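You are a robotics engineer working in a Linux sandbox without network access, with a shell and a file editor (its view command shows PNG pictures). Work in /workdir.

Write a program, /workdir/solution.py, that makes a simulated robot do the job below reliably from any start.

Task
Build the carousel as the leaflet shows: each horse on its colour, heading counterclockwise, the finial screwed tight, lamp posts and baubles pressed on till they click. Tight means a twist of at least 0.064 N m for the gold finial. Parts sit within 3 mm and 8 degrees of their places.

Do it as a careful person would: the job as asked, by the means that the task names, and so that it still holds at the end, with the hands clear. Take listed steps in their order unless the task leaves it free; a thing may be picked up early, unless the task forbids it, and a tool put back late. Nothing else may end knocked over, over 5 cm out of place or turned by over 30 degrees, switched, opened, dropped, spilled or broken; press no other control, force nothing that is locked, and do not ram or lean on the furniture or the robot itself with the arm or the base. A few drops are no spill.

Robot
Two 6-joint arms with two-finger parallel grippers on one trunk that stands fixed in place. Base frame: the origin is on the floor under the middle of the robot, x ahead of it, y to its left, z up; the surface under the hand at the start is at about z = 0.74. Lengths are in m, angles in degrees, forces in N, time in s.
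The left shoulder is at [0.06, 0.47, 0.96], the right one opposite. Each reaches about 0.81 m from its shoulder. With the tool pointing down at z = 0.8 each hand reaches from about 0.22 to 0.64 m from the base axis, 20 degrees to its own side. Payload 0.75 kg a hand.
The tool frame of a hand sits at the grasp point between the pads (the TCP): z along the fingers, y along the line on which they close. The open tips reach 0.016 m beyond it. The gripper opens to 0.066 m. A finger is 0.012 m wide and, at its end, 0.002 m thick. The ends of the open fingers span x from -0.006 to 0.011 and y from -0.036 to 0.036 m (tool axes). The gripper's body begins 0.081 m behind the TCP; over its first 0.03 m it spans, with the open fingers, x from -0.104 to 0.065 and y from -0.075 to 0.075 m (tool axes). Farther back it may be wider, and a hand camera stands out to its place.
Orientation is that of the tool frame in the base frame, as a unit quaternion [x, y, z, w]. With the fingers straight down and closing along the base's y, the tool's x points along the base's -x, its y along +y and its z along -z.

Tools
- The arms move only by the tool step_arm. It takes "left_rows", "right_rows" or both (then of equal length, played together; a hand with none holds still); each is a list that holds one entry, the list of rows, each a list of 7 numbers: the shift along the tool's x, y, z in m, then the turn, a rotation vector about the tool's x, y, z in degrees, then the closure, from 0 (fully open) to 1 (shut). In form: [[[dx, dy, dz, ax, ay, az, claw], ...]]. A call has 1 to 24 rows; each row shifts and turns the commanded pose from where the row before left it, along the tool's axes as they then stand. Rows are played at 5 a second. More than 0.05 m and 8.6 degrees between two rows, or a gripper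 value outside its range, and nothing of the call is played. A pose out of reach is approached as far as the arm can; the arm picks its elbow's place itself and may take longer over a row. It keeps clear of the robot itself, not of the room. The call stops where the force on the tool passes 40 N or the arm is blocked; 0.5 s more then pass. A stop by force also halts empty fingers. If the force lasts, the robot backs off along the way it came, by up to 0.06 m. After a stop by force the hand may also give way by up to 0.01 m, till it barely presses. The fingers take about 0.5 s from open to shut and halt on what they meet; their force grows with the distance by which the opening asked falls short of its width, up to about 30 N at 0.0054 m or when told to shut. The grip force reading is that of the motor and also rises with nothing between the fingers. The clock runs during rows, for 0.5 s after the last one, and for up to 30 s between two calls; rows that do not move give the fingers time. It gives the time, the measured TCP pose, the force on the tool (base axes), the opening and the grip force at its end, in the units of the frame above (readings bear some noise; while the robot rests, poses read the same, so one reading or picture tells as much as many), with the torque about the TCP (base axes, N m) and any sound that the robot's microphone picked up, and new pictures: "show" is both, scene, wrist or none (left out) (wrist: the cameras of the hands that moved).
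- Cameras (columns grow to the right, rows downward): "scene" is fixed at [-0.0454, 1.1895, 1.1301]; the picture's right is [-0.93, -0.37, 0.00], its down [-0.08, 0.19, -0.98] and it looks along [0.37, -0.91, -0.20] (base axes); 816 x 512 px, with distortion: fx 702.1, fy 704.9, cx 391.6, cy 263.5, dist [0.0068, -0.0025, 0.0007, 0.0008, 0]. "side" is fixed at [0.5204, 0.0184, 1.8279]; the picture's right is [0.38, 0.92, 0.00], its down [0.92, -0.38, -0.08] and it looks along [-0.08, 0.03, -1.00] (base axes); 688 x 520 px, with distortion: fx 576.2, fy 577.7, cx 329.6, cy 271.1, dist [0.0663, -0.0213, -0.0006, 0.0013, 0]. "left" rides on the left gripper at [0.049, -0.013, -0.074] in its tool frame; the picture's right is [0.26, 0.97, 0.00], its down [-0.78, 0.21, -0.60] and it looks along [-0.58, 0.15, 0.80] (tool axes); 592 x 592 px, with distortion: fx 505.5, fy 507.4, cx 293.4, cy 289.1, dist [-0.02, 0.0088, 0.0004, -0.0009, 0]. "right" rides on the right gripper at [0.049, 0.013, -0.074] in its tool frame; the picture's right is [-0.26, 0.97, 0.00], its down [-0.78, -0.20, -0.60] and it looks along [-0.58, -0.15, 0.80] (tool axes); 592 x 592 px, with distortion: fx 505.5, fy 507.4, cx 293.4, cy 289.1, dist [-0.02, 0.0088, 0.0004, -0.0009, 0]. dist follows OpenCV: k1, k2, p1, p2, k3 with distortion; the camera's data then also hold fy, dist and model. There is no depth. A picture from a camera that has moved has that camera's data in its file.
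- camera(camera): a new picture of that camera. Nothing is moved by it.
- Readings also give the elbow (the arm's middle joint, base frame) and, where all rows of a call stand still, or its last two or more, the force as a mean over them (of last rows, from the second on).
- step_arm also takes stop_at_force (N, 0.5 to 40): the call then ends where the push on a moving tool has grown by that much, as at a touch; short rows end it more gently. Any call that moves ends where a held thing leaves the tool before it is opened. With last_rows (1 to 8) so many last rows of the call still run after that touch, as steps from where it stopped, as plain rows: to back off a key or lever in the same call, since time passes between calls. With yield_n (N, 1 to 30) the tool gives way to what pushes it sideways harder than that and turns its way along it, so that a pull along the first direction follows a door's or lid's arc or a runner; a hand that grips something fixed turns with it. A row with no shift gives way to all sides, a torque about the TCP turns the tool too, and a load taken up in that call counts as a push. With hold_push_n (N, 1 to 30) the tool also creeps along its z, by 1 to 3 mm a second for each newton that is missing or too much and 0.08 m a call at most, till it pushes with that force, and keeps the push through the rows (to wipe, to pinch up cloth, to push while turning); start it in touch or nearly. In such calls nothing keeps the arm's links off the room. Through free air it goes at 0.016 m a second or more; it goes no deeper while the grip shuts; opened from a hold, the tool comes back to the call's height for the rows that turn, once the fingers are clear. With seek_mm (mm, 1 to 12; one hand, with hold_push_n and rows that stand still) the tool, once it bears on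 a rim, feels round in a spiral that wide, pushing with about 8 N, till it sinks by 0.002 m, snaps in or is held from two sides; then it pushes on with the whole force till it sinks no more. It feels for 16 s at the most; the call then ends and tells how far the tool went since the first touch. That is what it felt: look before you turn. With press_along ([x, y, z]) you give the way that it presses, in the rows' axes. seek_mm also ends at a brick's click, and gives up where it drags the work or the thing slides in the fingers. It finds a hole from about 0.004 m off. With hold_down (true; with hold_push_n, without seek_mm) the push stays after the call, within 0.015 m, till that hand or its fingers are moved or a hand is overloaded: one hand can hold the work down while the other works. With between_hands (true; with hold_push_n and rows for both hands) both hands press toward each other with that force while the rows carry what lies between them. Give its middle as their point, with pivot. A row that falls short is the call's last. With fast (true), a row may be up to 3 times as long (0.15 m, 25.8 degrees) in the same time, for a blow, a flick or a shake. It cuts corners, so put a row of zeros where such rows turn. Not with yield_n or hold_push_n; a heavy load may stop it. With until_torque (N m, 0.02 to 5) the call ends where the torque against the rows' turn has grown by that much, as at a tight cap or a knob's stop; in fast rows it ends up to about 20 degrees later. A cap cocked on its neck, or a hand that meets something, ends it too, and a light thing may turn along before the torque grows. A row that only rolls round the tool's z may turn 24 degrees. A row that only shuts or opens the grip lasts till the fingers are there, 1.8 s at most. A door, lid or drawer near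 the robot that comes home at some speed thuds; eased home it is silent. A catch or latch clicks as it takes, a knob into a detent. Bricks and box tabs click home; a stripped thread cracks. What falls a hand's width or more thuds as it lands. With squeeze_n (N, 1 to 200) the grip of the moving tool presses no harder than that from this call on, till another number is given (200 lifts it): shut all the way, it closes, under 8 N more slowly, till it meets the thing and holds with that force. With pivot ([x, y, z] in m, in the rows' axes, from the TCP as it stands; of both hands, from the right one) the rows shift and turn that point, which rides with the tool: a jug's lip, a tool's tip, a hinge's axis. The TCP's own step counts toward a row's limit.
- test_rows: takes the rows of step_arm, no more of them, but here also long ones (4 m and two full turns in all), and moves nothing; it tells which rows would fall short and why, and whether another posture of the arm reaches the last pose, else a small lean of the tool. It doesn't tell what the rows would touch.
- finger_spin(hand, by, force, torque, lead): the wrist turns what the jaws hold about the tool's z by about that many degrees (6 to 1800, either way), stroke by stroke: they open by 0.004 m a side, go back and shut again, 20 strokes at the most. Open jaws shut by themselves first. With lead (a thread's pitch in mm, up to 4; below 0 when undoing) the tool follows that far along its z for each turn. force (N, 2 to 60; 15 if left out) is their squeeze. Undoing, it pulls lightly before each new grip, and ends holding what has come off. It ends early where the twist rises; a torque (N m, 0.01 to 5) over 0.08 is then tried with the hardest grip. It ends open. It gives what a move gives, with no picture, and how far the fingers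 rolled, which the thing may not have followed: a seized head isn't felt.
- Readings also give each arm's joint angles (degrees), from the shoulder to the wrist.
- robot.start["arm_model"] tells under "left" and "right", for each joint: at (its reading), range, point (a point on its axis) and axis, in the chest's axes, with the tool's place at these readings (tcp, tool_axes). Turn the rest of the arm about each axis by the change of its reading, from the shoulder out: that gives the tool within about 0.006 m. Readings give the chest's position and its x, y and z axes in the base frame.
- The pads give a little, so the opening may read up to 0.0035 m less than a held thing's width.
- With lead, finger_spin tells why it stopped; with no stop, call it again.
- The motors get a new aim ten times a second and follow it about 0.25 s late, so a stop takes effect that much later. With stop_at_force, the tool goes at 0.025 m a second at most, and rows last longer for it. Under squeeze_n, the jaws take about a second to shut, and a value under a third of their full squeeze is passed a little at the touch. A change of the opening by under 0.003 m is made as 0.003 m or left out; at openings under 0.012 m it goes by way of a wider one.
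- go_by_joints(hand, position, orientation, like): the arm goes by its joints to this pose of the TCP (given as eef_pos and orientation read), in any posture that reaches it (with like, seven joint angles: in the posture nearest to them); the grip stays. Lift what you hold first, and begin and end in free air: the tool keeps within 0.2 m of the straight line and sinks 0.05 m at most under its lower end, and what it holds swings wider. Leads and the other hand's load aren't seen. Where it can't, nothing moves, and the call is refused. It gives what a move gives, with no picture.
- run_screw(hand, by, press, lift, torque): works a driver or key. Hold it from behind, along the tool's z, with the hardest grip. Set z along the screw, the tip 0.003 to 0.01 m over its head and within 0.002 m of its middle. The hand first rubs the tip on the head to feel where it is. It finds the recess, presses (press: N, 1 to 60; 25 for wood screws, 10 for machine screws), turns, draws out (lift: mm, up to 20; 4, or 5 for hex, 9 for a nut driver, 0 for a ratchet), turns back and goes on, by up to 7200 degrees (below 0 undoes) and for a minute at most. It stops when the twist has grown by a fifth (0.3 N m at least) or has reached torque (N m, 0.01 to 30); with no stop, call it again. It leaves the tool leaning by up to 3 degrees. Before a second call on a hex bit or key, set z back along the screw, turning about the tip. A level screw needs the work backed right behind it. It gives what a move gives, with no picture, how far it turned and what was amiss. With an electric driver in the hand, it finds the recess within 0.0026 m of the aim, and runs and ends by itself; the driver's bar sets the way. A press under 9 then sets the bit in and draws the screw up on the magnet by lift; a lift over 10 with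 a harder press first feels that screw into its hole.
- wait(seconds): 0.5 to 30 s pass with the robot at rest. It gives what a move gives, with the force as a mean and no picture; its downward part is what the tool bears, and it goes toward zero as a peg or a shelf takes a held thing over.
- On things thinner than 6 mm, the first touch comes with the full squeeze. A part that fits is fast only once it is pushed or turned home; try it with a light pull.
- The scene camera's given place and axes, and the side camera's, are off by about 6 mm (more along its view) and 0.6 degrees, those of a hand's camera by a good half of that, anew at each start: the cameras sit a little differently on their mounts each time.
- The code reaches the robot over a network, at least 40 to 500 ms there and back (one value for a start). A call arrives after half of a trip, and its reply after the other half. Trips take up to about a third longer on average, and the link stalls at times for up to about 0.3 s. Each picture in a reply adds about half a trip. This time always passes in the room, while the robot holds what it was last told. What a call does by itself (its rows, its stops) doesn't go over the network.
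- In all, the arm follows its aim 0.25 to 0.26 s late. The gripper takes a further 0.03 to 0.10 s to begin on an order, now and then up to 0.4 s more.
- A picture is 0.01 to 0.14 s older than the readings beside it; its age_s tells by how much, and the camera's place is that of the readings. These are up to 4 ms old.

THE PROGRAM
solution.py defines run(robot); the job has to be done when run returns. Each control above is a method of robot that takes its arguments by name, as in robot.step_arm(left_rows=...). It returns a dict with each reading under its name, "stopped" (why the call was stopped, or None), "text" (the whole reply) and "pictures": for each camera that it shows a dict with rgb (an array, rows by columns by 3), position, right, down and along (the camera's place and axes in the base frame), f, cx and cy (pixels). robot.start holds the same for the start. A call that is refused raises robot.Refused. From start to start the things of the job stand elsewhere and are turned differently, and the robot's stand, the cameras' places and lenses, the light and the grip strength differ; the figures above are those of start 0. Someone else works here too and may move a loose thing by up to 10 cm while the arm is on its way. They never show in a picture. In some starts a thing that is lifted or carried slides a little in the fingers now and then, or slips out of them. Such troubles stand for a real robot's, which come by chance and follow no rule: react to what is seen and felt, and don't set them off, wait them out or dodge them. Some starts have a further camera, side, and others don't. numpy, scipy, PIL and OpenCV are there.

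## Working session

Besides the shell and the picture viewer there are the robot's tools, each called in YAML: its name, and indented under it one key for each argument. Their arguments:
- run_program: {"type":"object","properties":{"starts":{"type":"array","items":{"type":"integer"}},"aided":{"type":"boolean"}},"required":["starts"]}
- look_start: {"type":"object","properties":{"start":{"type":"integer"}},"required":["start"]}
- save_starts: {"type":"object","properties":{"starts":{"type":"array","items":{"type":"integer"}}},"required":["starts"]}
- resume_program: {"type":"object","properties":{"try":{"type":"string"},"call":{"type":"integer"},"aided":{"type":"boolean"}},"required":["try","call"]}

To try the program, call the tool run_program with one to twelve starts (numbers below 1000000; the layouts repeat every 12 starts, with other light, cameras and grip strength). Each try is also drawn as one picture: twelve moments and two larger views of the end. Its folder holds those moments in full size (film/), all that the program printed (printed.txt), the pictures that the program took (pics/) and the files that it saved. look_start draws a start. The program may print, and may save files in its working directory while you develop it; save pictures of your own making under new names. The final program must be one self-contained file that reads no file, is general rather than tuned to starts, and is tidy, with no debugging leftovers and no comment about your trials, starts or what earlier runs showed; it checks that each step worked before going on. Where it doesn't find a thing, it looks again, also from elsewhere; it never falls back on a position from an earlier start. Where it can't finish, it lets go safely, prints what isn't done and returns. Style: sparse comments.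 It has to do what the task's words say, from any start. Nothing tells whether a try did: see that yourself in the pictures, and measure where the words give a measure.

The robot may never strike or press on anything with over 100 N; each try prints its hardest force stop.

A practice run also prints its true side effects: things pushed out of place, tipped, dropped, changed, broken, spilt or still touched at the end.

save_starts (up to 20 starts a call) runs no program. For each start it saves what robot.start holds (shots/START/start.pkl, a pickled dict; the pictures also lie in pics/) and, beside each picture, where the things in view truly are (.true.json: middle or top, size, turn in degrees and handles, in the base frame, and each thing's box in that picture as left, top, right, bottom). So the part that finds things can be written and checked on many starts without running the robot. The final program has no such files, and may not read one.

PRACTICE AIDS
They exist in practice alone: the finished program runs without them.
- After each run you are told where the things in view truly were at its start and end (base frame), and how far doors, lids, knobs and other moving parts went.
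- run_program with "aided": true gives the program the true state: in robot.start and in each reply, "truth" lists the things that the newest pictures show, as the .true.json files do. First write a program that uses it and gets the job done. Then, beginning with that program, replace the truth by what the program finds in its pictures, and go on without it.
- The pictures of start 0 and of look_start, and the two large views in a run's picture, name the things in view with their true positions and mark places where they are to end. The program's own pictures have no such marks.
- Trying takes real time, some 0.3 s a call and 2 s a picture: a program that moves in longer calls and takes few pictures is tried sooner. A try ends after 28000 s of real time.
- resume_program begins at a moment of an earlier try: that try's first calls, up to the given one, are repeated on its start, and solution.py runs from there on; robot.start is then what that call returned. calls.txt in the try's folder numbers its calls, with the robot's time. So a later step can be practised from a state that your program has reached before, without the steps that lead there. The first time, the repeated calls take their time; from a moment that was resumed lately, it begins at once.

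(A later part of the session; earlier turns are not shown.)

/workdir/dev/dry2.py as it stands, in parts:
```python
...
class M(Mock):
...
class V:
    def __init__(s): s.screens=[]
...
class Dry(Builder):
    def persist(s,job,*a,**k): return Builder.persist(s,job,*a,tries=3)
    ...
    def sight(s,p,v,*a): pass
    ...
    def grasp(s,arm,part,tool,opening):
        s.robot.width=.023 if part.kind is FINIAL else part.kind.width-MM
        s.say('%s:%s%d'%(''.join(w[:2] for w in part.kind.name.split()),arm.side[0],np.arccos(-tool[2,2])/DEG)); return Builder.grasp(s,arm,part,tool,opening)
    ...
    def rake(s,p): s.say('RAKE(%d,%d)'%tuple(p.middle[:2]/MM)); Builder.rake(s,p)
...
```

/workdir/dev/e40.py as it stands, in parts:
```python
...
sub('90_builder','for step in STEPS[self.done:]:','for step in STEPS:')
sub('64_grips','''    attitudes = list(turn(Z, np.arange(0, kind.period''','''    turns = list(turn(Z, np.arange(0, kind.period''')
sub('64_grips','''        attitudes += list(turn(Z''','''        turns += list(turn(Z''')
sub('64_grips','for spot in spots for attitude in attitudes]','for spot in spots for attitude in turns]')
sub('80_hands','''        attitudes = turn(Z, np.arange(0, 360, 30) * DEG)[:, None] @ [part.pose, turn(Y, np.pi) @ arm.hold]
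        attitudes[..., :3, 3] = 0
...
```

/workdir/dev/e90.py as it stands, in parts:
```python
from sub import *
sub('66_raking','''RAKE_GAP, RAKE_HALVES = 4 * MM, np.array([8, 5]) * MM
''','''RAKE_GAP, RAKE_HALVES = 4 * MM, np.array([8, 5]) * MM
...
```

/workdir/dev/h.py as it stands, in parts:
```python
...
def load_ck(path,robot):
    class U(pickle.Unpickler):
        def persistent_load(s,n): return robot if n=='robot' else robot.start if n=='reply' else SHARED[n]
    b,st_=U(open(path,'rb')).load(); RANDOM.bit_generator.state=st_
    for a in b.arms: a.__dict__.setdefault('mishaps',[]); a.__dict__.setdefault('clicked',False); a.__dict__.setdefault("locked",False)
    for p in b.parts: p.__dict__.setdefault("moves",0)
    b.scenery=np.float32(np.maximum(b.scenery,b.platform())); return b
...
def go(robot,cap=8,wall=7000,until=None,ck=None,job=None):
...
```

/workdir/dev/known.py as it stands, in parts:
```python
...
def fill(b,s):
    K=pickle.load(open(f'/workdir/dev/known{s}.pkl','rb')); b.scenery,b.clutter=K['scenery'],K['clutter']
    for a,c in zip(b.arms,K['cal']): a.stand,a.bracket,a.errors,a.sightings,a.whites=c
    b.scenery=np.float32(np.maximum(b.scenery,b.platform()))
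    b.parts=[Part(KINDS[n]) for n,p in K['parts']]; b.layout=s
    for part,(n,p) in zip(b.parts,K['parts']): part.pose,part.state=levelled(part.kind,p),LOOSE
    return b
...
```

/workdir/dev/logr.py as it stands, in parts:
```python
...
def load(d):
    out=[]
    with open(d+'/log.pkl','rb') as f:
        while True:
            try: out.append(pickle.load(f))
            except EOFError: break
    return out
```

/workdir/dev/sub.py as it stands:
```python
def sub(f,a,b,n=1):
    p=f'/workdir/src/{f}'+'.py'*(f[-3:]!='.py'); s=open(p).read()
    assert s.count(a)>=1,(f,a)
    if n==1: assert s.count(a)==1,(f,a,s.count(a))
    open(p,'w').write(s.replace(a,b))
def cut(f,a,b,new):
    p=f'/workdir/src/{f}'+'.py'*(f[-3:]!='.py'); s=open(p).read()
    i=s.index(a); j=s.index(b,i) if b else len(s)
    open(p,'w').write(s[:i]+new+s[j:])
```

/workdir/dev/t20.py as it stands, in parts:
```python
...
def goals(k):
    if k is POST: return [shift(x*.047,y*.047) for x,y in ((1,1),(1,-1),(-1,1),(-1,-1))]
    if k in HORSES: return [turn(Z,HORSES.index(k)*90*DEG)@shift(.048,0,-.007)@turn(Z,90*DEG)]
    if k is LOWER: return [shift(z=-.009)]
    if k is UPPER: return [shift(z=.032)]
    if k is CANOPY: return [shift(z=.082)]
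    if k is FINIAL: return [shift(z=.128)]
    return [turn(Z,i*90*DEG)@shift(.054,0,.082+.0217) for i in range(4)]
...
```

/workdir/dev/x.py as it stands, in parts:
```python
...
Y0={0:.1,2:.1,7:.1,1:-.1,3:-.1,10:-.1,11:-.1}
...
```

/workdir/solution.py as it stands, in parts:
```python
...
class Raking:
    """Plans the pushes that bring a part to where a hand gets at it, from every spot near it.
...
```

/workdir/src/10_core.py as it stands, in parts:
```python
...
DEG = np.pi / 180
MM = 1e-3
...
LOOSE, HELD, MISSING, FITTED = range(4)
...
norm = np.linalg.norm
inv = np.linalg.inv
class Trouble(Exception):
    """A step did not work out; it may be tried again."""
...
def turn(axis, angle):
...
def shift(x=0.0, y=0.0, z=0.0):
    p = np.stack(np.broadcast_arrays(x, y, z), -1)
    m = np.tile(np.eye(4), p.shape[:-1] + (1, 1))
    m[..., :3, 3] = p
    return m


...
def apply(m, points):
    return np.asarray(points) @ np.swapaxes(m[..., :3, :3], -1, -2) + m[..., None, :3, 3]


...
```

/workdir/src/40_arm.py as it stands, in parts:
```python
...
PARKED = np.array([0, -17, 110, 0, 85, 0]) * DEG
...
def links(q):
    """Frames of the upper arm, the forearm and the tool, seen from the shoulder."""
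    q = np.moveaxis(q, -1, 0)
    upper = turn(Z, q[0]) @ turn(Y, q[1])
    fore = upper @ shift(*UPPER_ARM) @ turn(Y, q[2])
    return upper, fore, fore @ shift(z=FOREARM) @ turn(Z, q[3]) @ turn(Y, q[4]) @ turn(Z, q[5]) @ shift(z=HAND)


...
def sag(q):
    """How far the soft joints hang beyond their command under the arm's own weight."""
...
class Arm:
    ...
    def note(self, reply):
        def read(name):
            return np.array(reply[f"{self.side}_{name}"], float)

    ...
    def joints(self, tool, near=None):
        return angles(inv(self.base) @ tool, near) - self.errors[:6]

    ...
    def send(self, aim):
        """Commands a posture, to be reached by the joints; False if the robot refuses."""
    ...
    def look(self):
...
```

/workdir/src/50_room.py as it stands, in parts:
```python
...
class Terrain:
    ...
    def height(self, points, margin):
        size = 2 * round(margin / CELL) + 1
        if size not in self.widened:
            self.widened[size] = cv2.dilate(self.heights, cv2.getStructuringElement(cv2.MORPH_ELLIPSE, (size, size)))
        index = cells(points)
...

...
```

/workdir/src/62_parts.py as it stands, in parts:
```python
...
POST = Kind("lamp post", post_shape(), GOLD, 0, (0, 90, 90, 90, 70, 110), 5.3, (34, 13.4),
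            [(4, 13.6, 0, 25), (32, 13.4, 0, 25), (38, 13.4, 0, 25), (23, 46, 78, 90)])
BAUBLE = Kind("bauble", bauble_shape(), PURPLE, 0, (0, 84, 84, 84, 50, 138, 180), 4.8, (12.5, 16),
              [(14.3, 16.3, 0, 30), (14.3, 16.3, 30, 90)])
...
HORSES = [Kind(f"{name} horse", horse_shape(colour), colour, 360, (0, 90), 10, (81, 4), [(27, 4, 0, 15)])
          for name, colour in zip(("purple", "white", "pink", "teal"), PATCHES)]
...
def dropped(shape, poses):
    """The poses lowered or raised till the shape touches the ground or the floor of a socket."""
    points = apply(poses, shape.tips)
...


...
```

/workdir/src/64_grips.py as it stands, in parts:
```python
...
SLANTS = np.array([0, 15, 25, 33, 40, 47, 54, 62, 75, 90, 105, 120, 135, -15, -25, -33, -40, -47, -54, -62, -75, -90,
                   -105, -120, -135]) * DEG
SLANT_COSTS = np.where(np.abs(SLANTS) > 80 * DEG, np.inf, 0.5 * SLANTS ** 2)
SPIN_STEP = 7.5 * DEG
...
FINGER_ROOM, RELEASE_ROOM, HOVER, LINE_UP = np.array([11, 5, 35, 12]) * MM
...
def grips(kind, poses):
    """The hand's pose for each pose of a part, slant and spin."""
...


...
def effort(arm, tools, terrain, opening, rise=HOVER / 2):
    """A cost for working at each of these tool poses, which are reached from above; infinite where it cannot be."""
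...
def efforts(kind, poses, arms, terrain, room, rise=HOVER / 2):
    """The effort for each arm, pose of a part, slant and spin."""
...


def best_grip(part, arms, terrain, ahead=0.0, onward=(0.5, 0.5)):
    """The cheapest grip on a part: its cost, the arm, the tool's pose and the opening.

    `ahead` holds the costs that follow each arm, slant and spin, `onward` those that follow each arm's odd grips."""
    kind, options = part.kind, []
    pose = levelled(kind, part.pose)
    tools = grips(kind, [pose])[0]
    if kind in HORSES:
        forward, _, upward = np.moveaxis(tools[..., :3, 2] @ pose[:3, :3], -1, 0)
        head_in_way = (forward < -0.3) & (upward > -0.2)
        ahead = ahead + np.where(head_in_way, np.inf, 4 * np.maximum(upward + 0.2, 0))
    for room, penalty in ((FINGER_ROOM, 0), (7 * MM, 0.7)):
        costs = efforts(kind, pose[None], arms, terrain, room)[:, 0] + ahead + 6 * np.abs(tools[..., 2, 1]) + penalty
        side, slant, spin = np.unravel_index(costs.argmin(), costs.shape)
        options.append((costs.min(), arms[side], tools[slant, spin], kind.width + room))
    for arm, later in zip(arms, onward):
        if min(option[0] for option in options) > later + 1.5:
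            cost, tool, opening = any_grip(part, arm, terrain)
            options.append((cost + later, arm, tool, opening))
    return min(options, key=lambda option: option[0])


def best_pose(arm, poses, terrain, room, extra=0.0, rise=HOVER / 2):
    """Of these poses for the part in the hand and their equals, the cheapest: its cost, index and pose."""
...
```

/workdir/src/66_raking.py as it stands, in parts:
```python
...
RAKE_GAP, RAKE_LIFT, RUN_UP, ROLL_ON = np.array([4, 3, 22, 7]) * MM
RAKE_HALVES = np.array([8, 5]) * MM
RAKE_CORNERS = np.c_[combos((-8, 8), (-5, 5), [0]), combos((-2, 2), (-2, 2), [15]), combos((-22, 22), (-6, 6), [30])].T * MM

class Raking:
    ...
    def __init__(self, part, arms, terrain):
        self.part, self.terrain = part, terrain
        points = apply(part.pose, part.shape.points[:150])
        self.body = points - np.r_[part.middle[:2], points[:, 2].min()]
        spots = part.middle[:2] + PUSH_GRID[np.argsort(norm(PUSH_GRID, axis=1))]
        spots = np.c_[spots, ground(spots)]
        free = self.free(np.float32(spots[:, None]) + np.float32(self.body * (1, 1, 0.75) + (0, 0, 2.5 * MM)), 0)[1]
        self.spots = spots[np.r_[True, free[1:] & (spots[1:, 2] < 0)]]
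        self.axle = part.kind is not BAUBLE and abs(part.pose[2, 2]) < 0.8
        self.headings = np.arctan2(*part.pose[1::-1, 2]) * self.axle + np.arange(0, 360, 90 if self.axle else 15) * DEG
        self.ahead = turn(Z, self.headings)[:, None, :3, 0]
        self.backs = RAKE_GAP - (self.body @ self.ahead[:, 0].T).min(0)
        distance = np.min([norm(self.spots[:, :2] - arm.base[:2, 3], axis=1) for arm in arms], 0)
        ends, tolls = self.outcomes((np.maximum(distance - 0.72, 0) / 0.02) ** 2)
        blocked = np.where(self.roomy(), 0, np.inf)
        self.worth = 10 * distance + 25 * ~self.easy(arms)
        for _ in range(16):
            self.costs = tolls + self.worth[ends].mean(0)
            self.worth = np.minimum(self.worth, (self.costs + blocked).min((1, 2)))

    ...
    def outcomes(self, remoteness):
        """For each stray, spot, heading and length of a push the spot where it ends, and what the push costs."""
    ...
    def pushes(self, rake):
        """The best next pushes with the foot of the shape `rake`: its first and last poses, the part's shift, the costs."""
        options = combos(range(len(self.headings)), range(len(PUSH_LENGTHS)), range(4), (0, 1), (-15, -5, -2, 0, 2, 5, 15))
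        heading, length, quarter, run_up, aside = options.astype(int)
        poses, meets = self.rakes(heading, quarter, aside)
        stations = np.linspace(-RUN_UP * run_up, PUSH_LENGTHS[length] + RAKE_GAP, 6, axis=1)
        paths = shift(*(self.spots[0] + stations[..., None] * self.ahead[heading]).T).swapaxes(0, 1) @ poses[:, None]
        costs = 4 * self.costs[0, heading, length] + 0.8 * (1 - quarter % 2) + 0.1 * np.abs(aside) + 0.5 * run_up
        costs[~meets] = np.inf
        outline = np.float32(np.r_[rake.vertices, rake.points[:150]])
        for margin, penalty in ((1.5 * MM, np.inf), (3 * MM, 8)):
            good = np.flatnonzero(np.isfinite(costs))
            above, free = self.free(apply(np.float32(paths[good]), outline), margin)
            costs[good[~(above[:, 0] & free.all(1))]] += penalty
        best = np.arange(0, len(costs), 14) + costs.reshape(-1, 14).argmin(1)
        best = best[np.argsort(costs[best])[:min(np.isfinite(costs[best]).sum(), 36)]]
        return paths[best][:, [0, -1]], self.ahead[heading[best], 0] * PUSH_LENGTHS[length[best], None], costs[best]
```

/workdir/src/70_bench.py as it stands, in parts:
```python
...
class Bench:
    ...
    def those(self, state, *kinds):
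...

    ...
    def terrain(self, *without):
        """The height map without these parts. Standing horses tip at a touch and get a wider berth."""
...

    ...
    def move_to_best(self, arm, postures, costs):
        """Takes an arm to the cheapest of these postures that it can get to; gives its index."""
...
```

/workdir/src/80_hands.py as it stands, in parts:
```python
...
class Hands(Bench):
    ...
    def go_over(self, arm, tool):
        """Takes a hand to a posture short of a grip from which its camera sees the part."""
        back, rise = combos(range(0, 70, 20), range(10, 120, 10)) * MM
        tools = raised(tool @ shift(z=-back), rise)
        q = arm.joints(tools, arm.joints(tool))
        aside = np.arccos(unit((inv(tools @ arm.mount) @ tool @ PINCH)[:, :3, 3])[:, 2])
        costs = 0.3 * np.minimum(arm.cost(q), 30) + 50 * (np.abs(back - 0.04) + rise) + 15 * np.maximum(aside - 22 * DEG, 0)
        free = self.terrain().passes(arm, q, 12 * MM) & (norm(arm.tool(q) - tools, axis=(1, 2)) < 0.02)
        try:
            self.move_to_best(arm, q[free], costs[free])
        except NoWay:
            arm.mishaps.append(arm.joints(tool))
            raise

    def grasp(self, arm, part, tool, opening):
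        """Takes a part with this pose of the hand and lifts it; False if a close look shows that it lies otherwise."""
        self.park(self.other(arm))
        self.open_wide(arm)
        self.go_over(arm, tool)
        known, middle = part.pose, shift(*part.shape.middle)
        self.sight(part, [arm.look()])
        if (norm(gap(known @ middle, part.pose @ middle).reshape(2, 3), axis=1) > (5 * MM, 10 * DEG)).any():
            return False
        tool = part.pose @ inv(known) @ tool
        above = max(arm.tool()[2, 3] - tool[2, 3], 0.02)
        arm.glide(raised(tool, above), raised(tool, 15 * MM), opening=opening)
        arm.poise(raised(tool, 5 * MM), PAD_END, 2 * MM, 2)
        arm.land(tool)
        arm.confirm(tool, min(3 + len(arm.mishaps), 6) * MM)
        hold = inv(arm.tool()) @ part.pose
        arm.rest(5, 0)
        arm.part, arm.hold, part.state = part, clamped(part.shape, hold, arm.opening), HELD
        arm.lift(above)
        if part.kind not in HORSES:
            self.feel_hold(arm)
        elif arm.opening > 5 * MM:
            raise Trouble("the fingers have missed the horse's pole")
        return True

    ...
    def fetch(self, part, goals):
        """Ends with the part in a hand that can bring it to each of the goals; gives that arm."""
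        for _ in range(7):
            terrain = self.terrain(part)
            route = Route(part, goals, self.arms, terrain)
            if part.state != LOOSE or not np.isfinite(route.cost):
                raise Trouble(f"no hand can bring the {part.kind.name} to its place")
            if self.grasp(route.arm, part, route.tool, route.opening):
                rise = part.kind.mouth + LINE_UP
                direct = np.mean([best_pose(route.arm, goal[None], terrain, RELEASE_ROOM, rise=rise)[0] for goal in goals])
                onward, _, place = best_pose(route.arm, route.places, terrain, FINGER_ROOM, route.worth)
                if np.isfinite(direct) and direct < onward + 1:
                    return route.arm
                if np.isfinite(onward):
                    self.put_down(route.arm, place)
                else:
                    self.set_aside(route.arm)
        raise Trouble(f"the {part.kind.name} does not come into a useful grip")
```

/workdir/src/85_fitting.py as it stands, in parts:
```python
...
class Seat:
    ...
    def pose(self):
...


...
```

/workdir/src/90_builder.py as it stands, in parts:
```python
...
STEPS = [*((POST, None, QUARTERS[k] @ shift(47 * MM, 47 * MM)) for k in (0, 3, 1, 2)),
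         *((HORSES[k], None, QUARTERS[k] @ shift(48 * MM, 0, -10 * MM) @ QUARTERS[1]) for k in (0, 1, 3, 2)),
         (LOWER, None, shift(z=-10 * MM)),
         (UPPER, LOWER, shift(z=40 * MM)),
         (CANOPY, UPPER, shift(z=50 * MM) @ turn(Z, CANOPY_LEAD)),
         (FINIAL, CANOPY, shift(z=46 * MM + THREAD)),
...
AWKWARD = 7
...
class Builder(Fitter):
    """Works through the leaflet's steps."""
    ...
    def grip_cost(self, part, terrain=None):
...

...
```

View /workdir/dev/v/m.png

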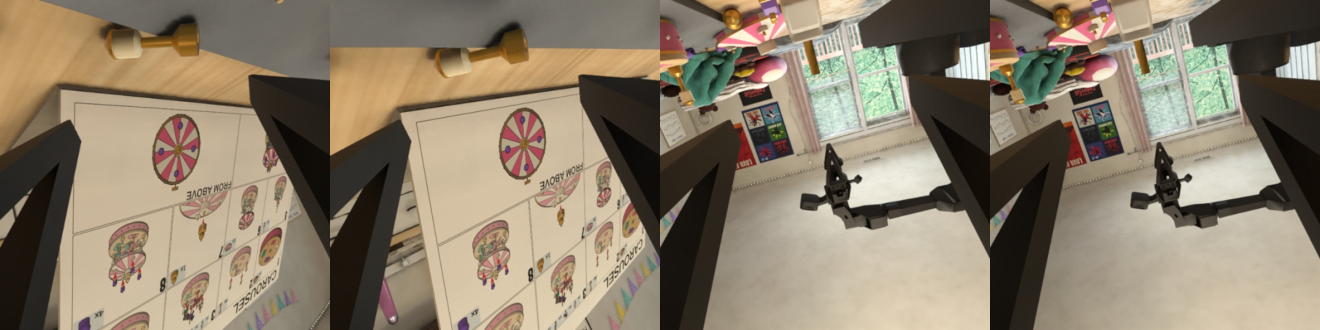

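```bash
cd /workdir/dev; grep -h "line_up.*lean [78].* camunder" ../runs/03[789]_*/ev.txt | wc -l; python3 - <<'E'
from sub import *
sub('80_hands','''        try:
            self.move_to_best(arm, q[free], costs[free])
        except NoWay:
            arm.mishaps.append(arm.joints(tool))
            raise
''','''        self.move_to_best(arm, q[free], costs[free])
''')
sub('80_hands','''        self.go_over(arm, tool)
        known, middle = part.pose, shift(*part.shape.middle)
        self.sight(part, [arm.look()])
''','''        known, middle = part.pose, shift(*part.shape.middle)
        try:
            self.go_over(arm, tool)
            self.sight(part, [arm.look()])
        except Trouble:
            arm.mishaps.append(arm.joints(tool))
            raise
''')
sub('80_hands','''            if self.grasp(route.arm, part, route.tool, route.opening):
                rise = part.kind.mouth + LINE_UP
                direct = np.mean([best_pose(route.arm, goal[None], terrain, RELEASE_ROOM, rise=rise)[0] for goal in goals])
''','''            rise = part.kind.mouth + LINE_UP
            planned = effort(route.arm, goals @ inv(part.pose) @ route.tool, terrain, part.kind.width + RELEASE_ROOM, rise)
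            if self.grasp(route.arm, part, route.tool, route.opening):
                direct = np.mean([best_pose(route.arm, goal[None], terrain, RELEASE_ROOM, rise=rise)[0] for goal in goals])
                if part.kind in HORSES:
                    direct = min(direct, planned.mean())
''')
sub('64_grips','''np.inf, 0.5 * SLANTS ** 2)''','''np.inf, 0.5 * SLANTS ** 2) + 2 * (SLANTS < -70 * DEG)''')
E
grep -n "class NoWay" -A2 ../src/*.py; cat known.py | tail -15; cat mock.py | head -30
```

```text
31
../src/10_core.py:30:class NoWay(Trouble):
../src/10_core.py-31-    """An arm cannot get to a posture."""
../src/10_core.py-32-
    pickle.dump(dict(scenery=b.scenery,clutter=b.clutter,cal=[(a.stand,a.bracket,a.errors,a.sightings,a.whites) for a in b.arms],parts=[(t['name'],p) for t,p in G],key=b.robot.start['left_eef_pos'],start=b.robot.start),open(f'/workdir/dev/known{s}.pkl','wb'))
def fill(b,s):
    K=pickle.load(open(f'/workdir/dev/known{s}.pkl','rb')); b.scenery,b.clutter=K['scenery'],K['clutter']
    for a,c in zip(b.arms,K['cal']): a.stand,a.bracket,a.errors,a.sightings,a.whites=c
    b.scenery=np.float32(np.maximum(b.scenery,b.platform()))
    b.parts=[Part(KINDS[n]) for n,p in K['parts']]; b.layout=s
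    for part,(n,p) in zip(b.parts,K['parts']): part.pose,part.state=levelled(part.kind,p),LOOSE
    return b
def offline(s,cls):
    class R: start=pickle.load(open(f'/workdir/dev/known{s}.pkl','rb'))['start']
    return fill(cls(R),s)
if __name__=='__main__':
    keys={}
    for s in range(12): prep(s); keys[s]=pickle.load(open(f'known{s}.pkl','rb'))['key']
    json.dump({k:list(map(float,v)) for k,v in keys.items()},open('keys.json','w')); print(keys)
from lib import *
import kin
class Refused(Exception): pass
class Mock:
    """kinematics only; pictures painted from the model"""
    Refused=Refused
    def __init__(s,start=0,y0=.1,items=()):
        s.start=pickle.load(open(f'/workdir/shots/{start}/start.pkl','rb')); s.q={h:kin.q6(s.start[h+'_joint angles']) for h in kin.SG}
        s.aim={h:kin.fk(h,s.q[h]) for h in kin.SG}; s.o={h:.066 for h in kin.SG}; s.W=shift(.525,y0,.79); s.items=list(items); s.n=0
        s.M={h:inv(kin.pose(s.start,h))@View(s.start['pictures'][h]).read for h in kin.SG}
    def paint(s,h):
        p=dict(s.start['pictures'][h]); C=kin.fk(h,s.q[h])@s.M[h]; p.update(position=C[:3,3],right=C[:3,0],down=C[:3,1],along=C[:3,2],dist=np.zeros(5)); v=View(p); v.pose=inv(s.W)@C
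        rgb=np.uint8([(200,160,115),(133,127,120),(200,140,40),(240,230,205),(150,90,200),(50,160,140),(230,90,140),(35,35,35),(150,70,100),(50,40,30)])
        im=np.zeros((592,592,3),np.uint8); im[:]=rgb[0]
        for sh,po in [(TRAY,np.eye(4)),(DECK,np.eye(4))]+s.items:
            c=apply(po,sh.corners.reshape(-1,3)).reshape(-1,3,3); f=((v.pose[:3,3]-c[:,0])*(sh.normals@po[:3,:3].T)).sum(1)>0
            f&=((c-v.pose[:3,3])@v.pose[:3,2]).min(1)>.01
            for t,k in zip(v.project(c[f]),sh.colours[f]): cv2.fillConvexPoly(im,np.int32(np.round(t*16)),rgb[k].tolist(),8,4)
        p['rgb']=cv2.GaussianBlur(im,(0,0),.8); return p
    def reply(s,show=()):
        s.n+=1; r=dict(stopped=None,text='',time_s=s.n,pictures={h:s.paint(h) for h in show})
        for h in kin.SG:
            M=kin.fk(h,s.q[h]); r.update({h+'_eef_pos':M[:3,3],h+'_orientation':Rotation.from_matrix(M[:3,:3]).as_quat(),h+'_joint angles':kin.q7(s.q[h]),h+'_contact_force':[0,0,0],h+'_moment':[0,0,0],h+'_opening':s.o[h],h+'_grip_force':0})
        return r
    def follow(s,h,near):
        g=np.array([1,1,1,1,1,1.]); g[[0,3,5]]=kin.SG[h]; a=angles(inv(shift(*kin.sh(h)))@s.aim[h],near*g); c=a+sag(a)
        s.q[h]=np.clip(s.q[h]*g,c-FRICTION,c+FRICTION)*g
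    def go_by_joints(s,hand,position,orientation,like):
        s.aim[hand]=frame(Rotation.from_quat(orientation).as_matrix(),position); s.follow(hand,kin.q6(like)); return s.reply()
    def step_arm(s,show=None,**k):
```

```bash
cd /workdir/dev; python3 - <<'E'
from sub import *
sub('64_grips',''' + 2 * (SLANTS < -70 * DEG)''','')
sub('64_grips','''        head_in_way = (forward < -0.3) & (upward > -0.2)
        ahead = ahead + np.where(head_in_way, np.inf, 4 * np.maximum(upward + 0.2, 0))
''','''        head_in_way, out_of_sight = (forward < -0.3) & (upward > -0.2), tools[..., 2, 0] < -0.92
        ahead = ahead + np.where(head_in_way, np.inf, 4 * np.maximum(upward + 0.2, 0)) + 2 * out_of_sight
''')
E
cat > t143.py <<'E'
"""dry rake from 042_192 with the post at several awkward spots"""
from dry2 import *
import h
Trouble.__init__=lambda s,*a:Exception.__init__(s,*a)
for spec in sys.argv[1:]:
    x,y,yaw=map(float,spec.split(','))
    r=M(0); r.start=pickle.load(open('/workdir/dev/known0.pkl','rb'))['start']
    b=h.load_ck('/workdir/runs/042_start192/ck_0831.6.pkl',r); b.__class__=Dry
    for a in b.arms: a.note(r.start); a.aim=a.q-sag(a.q); a.command=links(a.aim)[2]; a.send(PARKED); a.mishaps=[]
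    p=b.those(LOOSE,POST)[0]
    if x: p.pose=dropped(p.shape,(shift(x*MM,y*MM)@turn(Z,yaw*DEG)@turn(Y,90*DEG)@shift(*-p.shape.middle))[None])[0]
    t0=time.process_time()
    try: Builder.persist(b,b.step,*STEPS[3],tries=4); res='ok'
    except Trouble as e: res='FAIL %s'%e
    print(spec,res,'cpu %.0f'%(time.process_time()-t0),b.log[:420],flush=True)
E
(SRC=src_bak19 timeout 560 python3 t143.py 0,0,0 150,-100,111 150,-60,90 > d1.txt 2>&1 & timeout 560 python3 t143.py 0,0,0 150,-100,111 150,-60,90 > d2.txt 2>&1; wait); cat d1.txt; echo; cat d2.txt
```

```text
(no output)
```

```bash
cd /workdir/dev; timeout 100 python3 -c "
import faulthandler,sys; faulthandler.dump_traceback_later(40,exit=True); sys.argv=['t','0,0,0']; exec(open('t143.py').read())" 2>&1 | tail -20
```

```text
Timeout (0:00:40)!
Thread 0x00007f5016aa9780 (most recent call first):
  File "/workdir/src/10_core.py", line 88 in apply
  File "/workdir/src/50_room.py", line 67 in headroom
  File "/workdir/src/50_room.py", line 76 in clears
  File "/workdir/src/64_grips.py", line 42 in effort
  File "/workdir/src/64_grips.py", line 92 in efforts
  File "/workdir/src/64_grips.py", line 168 in __init__
  File "__init__", line ??? in __init__
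  <invalid frame>
```

```bash
cd /workdir/dev; sed -i 's/^for spec in/Dry.say=lambda s,t:print(t,end=" ",flush=True)\nfor spec in/' t143.py; (SRC=src_bak19 timeout 150 python3 t143.py 0,0,0 > d1.txt 2>&1 & timeout 150 python3 t143.py 0,0,0 > d2.txt 2>&1; wait); cut -c1-900 d1.txt; echo; cut -c1-900 d2.txt; uptime; ps aux --sort=-%cpu | head -4 | cut -c1-150
```

```text
RAKE(149,-108) whho:r0 v whho:r54 ->(146,-96) v whho:r62 ->(144,-85) v whho:l24 v whho:l62 ->(148,-106) v whho:l15 v whho:r62 ->(146,-94) v whho:l24 v whho:l62 ->(148,-106) v whho:l0 v whho:r62 ->(146,-94) v whho:l24 v whho:l62 ->(148,-106) v whho:r62 ->(146,-94) v whho:l0 v whho:l62 ->(148,-106) v whho:l15 v whho:r62 ->(146,-94) v whho:l62 ->(148,-106) v whho:l24 v whho:r62 ->(146,-94) v whho:l15 v whho:l62 ->(148,-106) v whho:l15 v whho:r62 ->(146,-94) v RAKE(146,-94) teho:l62 ->(148,-106) v teho:l15 v teho:r62 ->(146,-94) v teho:l15 v teho:l62 ->(148,-106) v teho:l15 v teho:r62 ->(146,-94) v teho:r15 v teho:l62 ->(148,-106) v teho:l0 v teho:r62 ->(146,-94) v teho:l0 v teho:l62 ->(148,-106) v teho:l0 v teho:r62 ->(146,-94) v teho:l15 v teho:l62 ->(148,-106) v teho:l24 v 

RAKE(149,-108) whho:r0 v whho:r54 ->(146,-96) v whho:r62 ->(144,-85) v whho:l24 v whho:l62 ->(148,-106) v whho:l15 v whho:r62 ->(146,-94) v whho:l24 v whho:l62 ->(148,-106) v whho:l0 v whho:r62 ->(146,-94) v whho:l24 v whho:l62 ->(148,-106) v whho:r62 ->(146,-94) v whho:l0 v whho:l62 ->(148,-106) v whho:l15 v whho:r62 ->(146,-94) v whho:l62 ->(148,-106) v whho:l24 v whho:r62 ->(146,-94) v whho:l15 v whho:l62 ->(148,-106) v whho:l15 v whho:r62 ->(146,-94) v RAKE(146,-94) teho:l62 ->(148,-106) v teho:l15 v teho:r62 ->(146,-94) v teho:l15 v teho:l62 ->(148,-106) v teho:l15 v teho:r62 ->(146,-94) v teho:r15 v teho:l62 ->(148,-106) v teho:l0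 v teho:r62 ->(146,-94) v teho:l0 v teho:l62 ->(148,-106) v teho:l0 v teho:r62 ->(146,-94) v teho:l15 v teho:l62 ->(148,-106) v teho:l24 v 
 09:36:46 up 12:33,  0 users,  load average: 2.44, 2.14, 1.71
USER       PID %CPU %MEM    VSZ   RSS TTY      STAT START   TIME COMMAND
root       461  0.7  0.0      0     0 ?        I    Jan03   5:41 [kdamond.0]
root         1  0.7  0.3  66832 14464 ?        S<Ll Jan03   5:18 /process_api --firecracker-init --addr 0.0.0.0:2024 --max-ws-buffer-size 32768 --bloc
```

```bash
cd /workdir/dev; cat > t144.py <<'E'
"""map of the spots from which the rake planner gets a part out (planning only)"""
from dry2 import *
Trouble.__init__=lambda s,*a:Exception.__init__(s,*a)
class Q(Dry):
    def fetch(s,horse,goals):
        e=efforts(horse.kind,goals,s.arms,s.terrain(s.target,horse),RELEASE_ROOM).mean(1)+SLANT_COSTS[:,None]
        side,slant,spin=np.unravel_index(e.argmin(),e.shape); arm=s.arms[side]
        arm.hold=inv(grips(horse.kind,goals[:1])[0,slant,spin])@goals[0]; arm.opening=3*MM; s.grips+=1; return arm
    def set_aside(s,arm): pass
    def push(s,arm,stroke):
        s.pushes+=1
        if s.pushes>16: raise Trouble('loop')
    def find(s):
        p=s.target; p.state=LOOSE; p.pose=dropped(p.shape,p.pose[None])[0]
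        if sum(norm(p.middle-m)<2.5*MM for m in s.seen)>=2: raise Trouble('loop')
        s.seen.append(p.middle)
lay=int(sys.argv[1]); xs=eval(sys.argv[2]); ys=eval(sys.argv[3])
for kind,yaw in((BAUBLE,0),(POST,0),(POST,90),(POST,45)):
  for x in xs:
    row=''
    for y in ys:
        r=M(lay); r.start=pickle.load(open(f'known{lay}.pkl','rb'))['start']; b=fill(Q(r),lay); p=b.target=b.those(LOOSE,kind)[0]
        b.parts=[q for q in b.parts if q is p or q.kind not in(POST,BAUBLE)]; b.pushes=b.grips=0; b.seen=[]
        p.pose=dropped(p.shape,(shift(x*MM,y*MM-Y0.get(lay,0))@turn(Z,yaw*DEG)@turn(Y,kind.rests[1])@shift(*-p.shape.middle))[None])[0]
        pts=apply(p.pose,p.shape.points)
        if (b.terrain(p).height(pts,0)>pts[:,2]+2*MM).any() or pts[:,0].max()>.16: row+='     .'; continue
        try:
            while b.grip_cost(p)>AWKWARD: b.rake(p)
            row+=' %3d/%d'%(b.pushes,b.grips)
        except Trouble as e: row+='  LOOP' if 'loop' in str(e) else ' %2dCAN'%b.pushes
    print(lay,kind.name[-4:],'%2d'%yaw,x,row,flush=True)
E
(timeout 560 python3 t144.py 0 "(115,136,150)" "(-60,-30,0,30,60)" > d1.txt 2>&1 & timeout 560 python3 t144.py 4 "(115,136,150)" "(-60,-30,0,30,60)" > d2.txt 2>&1; wait); cat d1.txt d2.txt
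```

```text
0 uble  0 115    0/0   1/1   2/2   3/1   1/1
0 uble  0 136    0/0   3/1   3/3   3/1   5/1
0 uble  0 150      .     .     .     .     .
0 post  0 115    0/0   2/1   3/2   4/1   2/1
0 post  0 136    0/0   1/1   4/2   2/1   1/1
0 post  0 150      .     .     .     .     .
0 post 90 115    0/0   1/1   2/2   3/1   2/1
0 post 90 136    9/1  11/2  LOOP  12/2  10/1
0 post 90 150    2/1   4/3  LOOP  LOOP   3/1
0 post 45 115    0/0   0/0   1/1   4/1   5/2
0 post 45 136    0/0   0/0   3/2   4/1   5/2
0 post 45 150      .     .     .     .     .
4 uble  0 115    0/0   1/1   2/1   1/1   0/0
4 uble  0 136    0/0   2/1   4/2   3/1   1/1
4 uble  0 150      .     .     .     .     .
4 post  0 115    0/0   3/1     .   3/1   0/0
4 post  0 136    0/0   1/1   3/2   2/1   1/1
4 post  0 150      .     .     .     .     .
4 post 90 115    0/0   0/0   2/2   1/1   0/0
4 post 90 136    9/1  11/2  LOOP  LOOP  10/1
4 post 90 150    2/1   5/2  LOOP  LOOP   2/1
4 post 45 115    0/0   2/2   4/3   3/1   0/0
4 post 45 136    0/0   0/0   3/2   3/1   0/0
4 post 45 150      .     .     .     .     .
```

```bash
cd /workdir/dev; python3 - <<'E'
from sub import *
sub('66_raking','''        ends, tolls = self.outcomes(''','''        self.lean = turn(Y, -RAKE_LEAN * (distance[0] > 0.735))
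        ends, tolls = self.outcomes(''')
sub('66_raking','''        stations = np.linspace(-RUN_UP * run_up,''','''        poses[..., :3] = self.lean @ poses[..., :3]
        stations = np.linspace(-RUN_UP * run_up,''')
sub('66_raking','''RAKE_HALVES = np.array([8, 5]) * MM
''','''# At the end of the arms' reach the rake leans back toward the robot.
RAKE_HALVES, RAKE_LEAN = np.array([8, 5]) * MM, 13 * DEG
''')
E
sed -i 's/^for kind,yaw in(.*/for kind,yaw in eval(os.environ.get("K","(BAUBLE,0),(POST,0),(POST,90),(POST,45)")):/' t144.py
(K="(POST,90),(POST,110)" timeout 560 python3 t144.py 0 "(136,149)" "(-30,-10,10,30)" > d1.txt 2>&1 & K="(POST,90),(POST,75)" timeout 560 python3 t144.py 4 "(136,149)" "(-20,0,15,30)" > d2.txt 2>&1; wait); cat d1.txt d2.txt
```

```text
0 post 90 136   11/3  13/4  14/3  12/2
0 post 90 149    3/2   4/3   5/3   5/2
0 post 110 136    3/2   4/2   6/3   4/3
0 post 110 149      .     .     .     .
4 post 90 136   12/2  12/3  13/4  12/3
4 post 90 149    3/1   4/3   5/3   4/1
4 post 75 136    1/1   2/2  2CAN  2CAN
4 post 75 149    3/1   3/3   3/2  5CAN
```

```bash
cd /workdir/dev; (K="(BAUBLE,0),(POST,0)" timeout 300 python3 t144.py 0 "(125,140)" "(-25,0,25)" > d1.txt 2>&1 & timeout 300 python3 dry2.py 10 > d2.txt 2>&1; wait); cat d1.txt; cut -c1-600 d2.txt; cd /workdir; cat > dev/stub_x43.py <<'E'
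import sys,os
sys.path.insert(0,'/workdir/dev')
from h import *
_init=Raking.__init__
def init(s,*a):
    _init(s,*a)
    if int(os.getcwd().split('start')[-1])%2: s.lean=turn(Y,-RAKE_LEAN)
Raking.__init__=init
def run(robot):
    go(robot,cap=24,wall=8000)
E
cp dev/stub_x43.py solution.py; cp -r src src_bak20; rm -f runs/03[12]_*/log.pkl runs/041_*/log.pkl
```

```text
0 uble  0 125   0CAN  0CAN  0CAN
0 uble  0 140    2/2   3/1   3/2
0 post  0 125    3/2   3/1   4/2
0 post  0 140      .     .     .
10 done 16 cpu 86 sim 1607 calls 941 ba:l20 _ ba:r29 _ ba:l35 v lapo:r28 _ RAKE(109,49) piho:r46 ->(98,53) ->(103,64) ->(82,73) v piho:r53 ->(91,93) ->(96,104) v piho:r54 ->(65,118) v lapo:r0 _ lapo:r42 =46 P24 lapo:r36 =54 P14 lapo:l36 =53 P14 lapo:r43 =47 P0 puho:r24 =25 whho:r24 =25 teho:r14 =14 piho:r0 =0 loco:r15 =15 upco:r15 =14 ca:r40 =39 fi:l32 =53 stroke150 ba:l0 v ba:r15 =15 P15 ba:r11 =75 P32 ba:r36 =46 P15 ba:l10 =75 P25 
```

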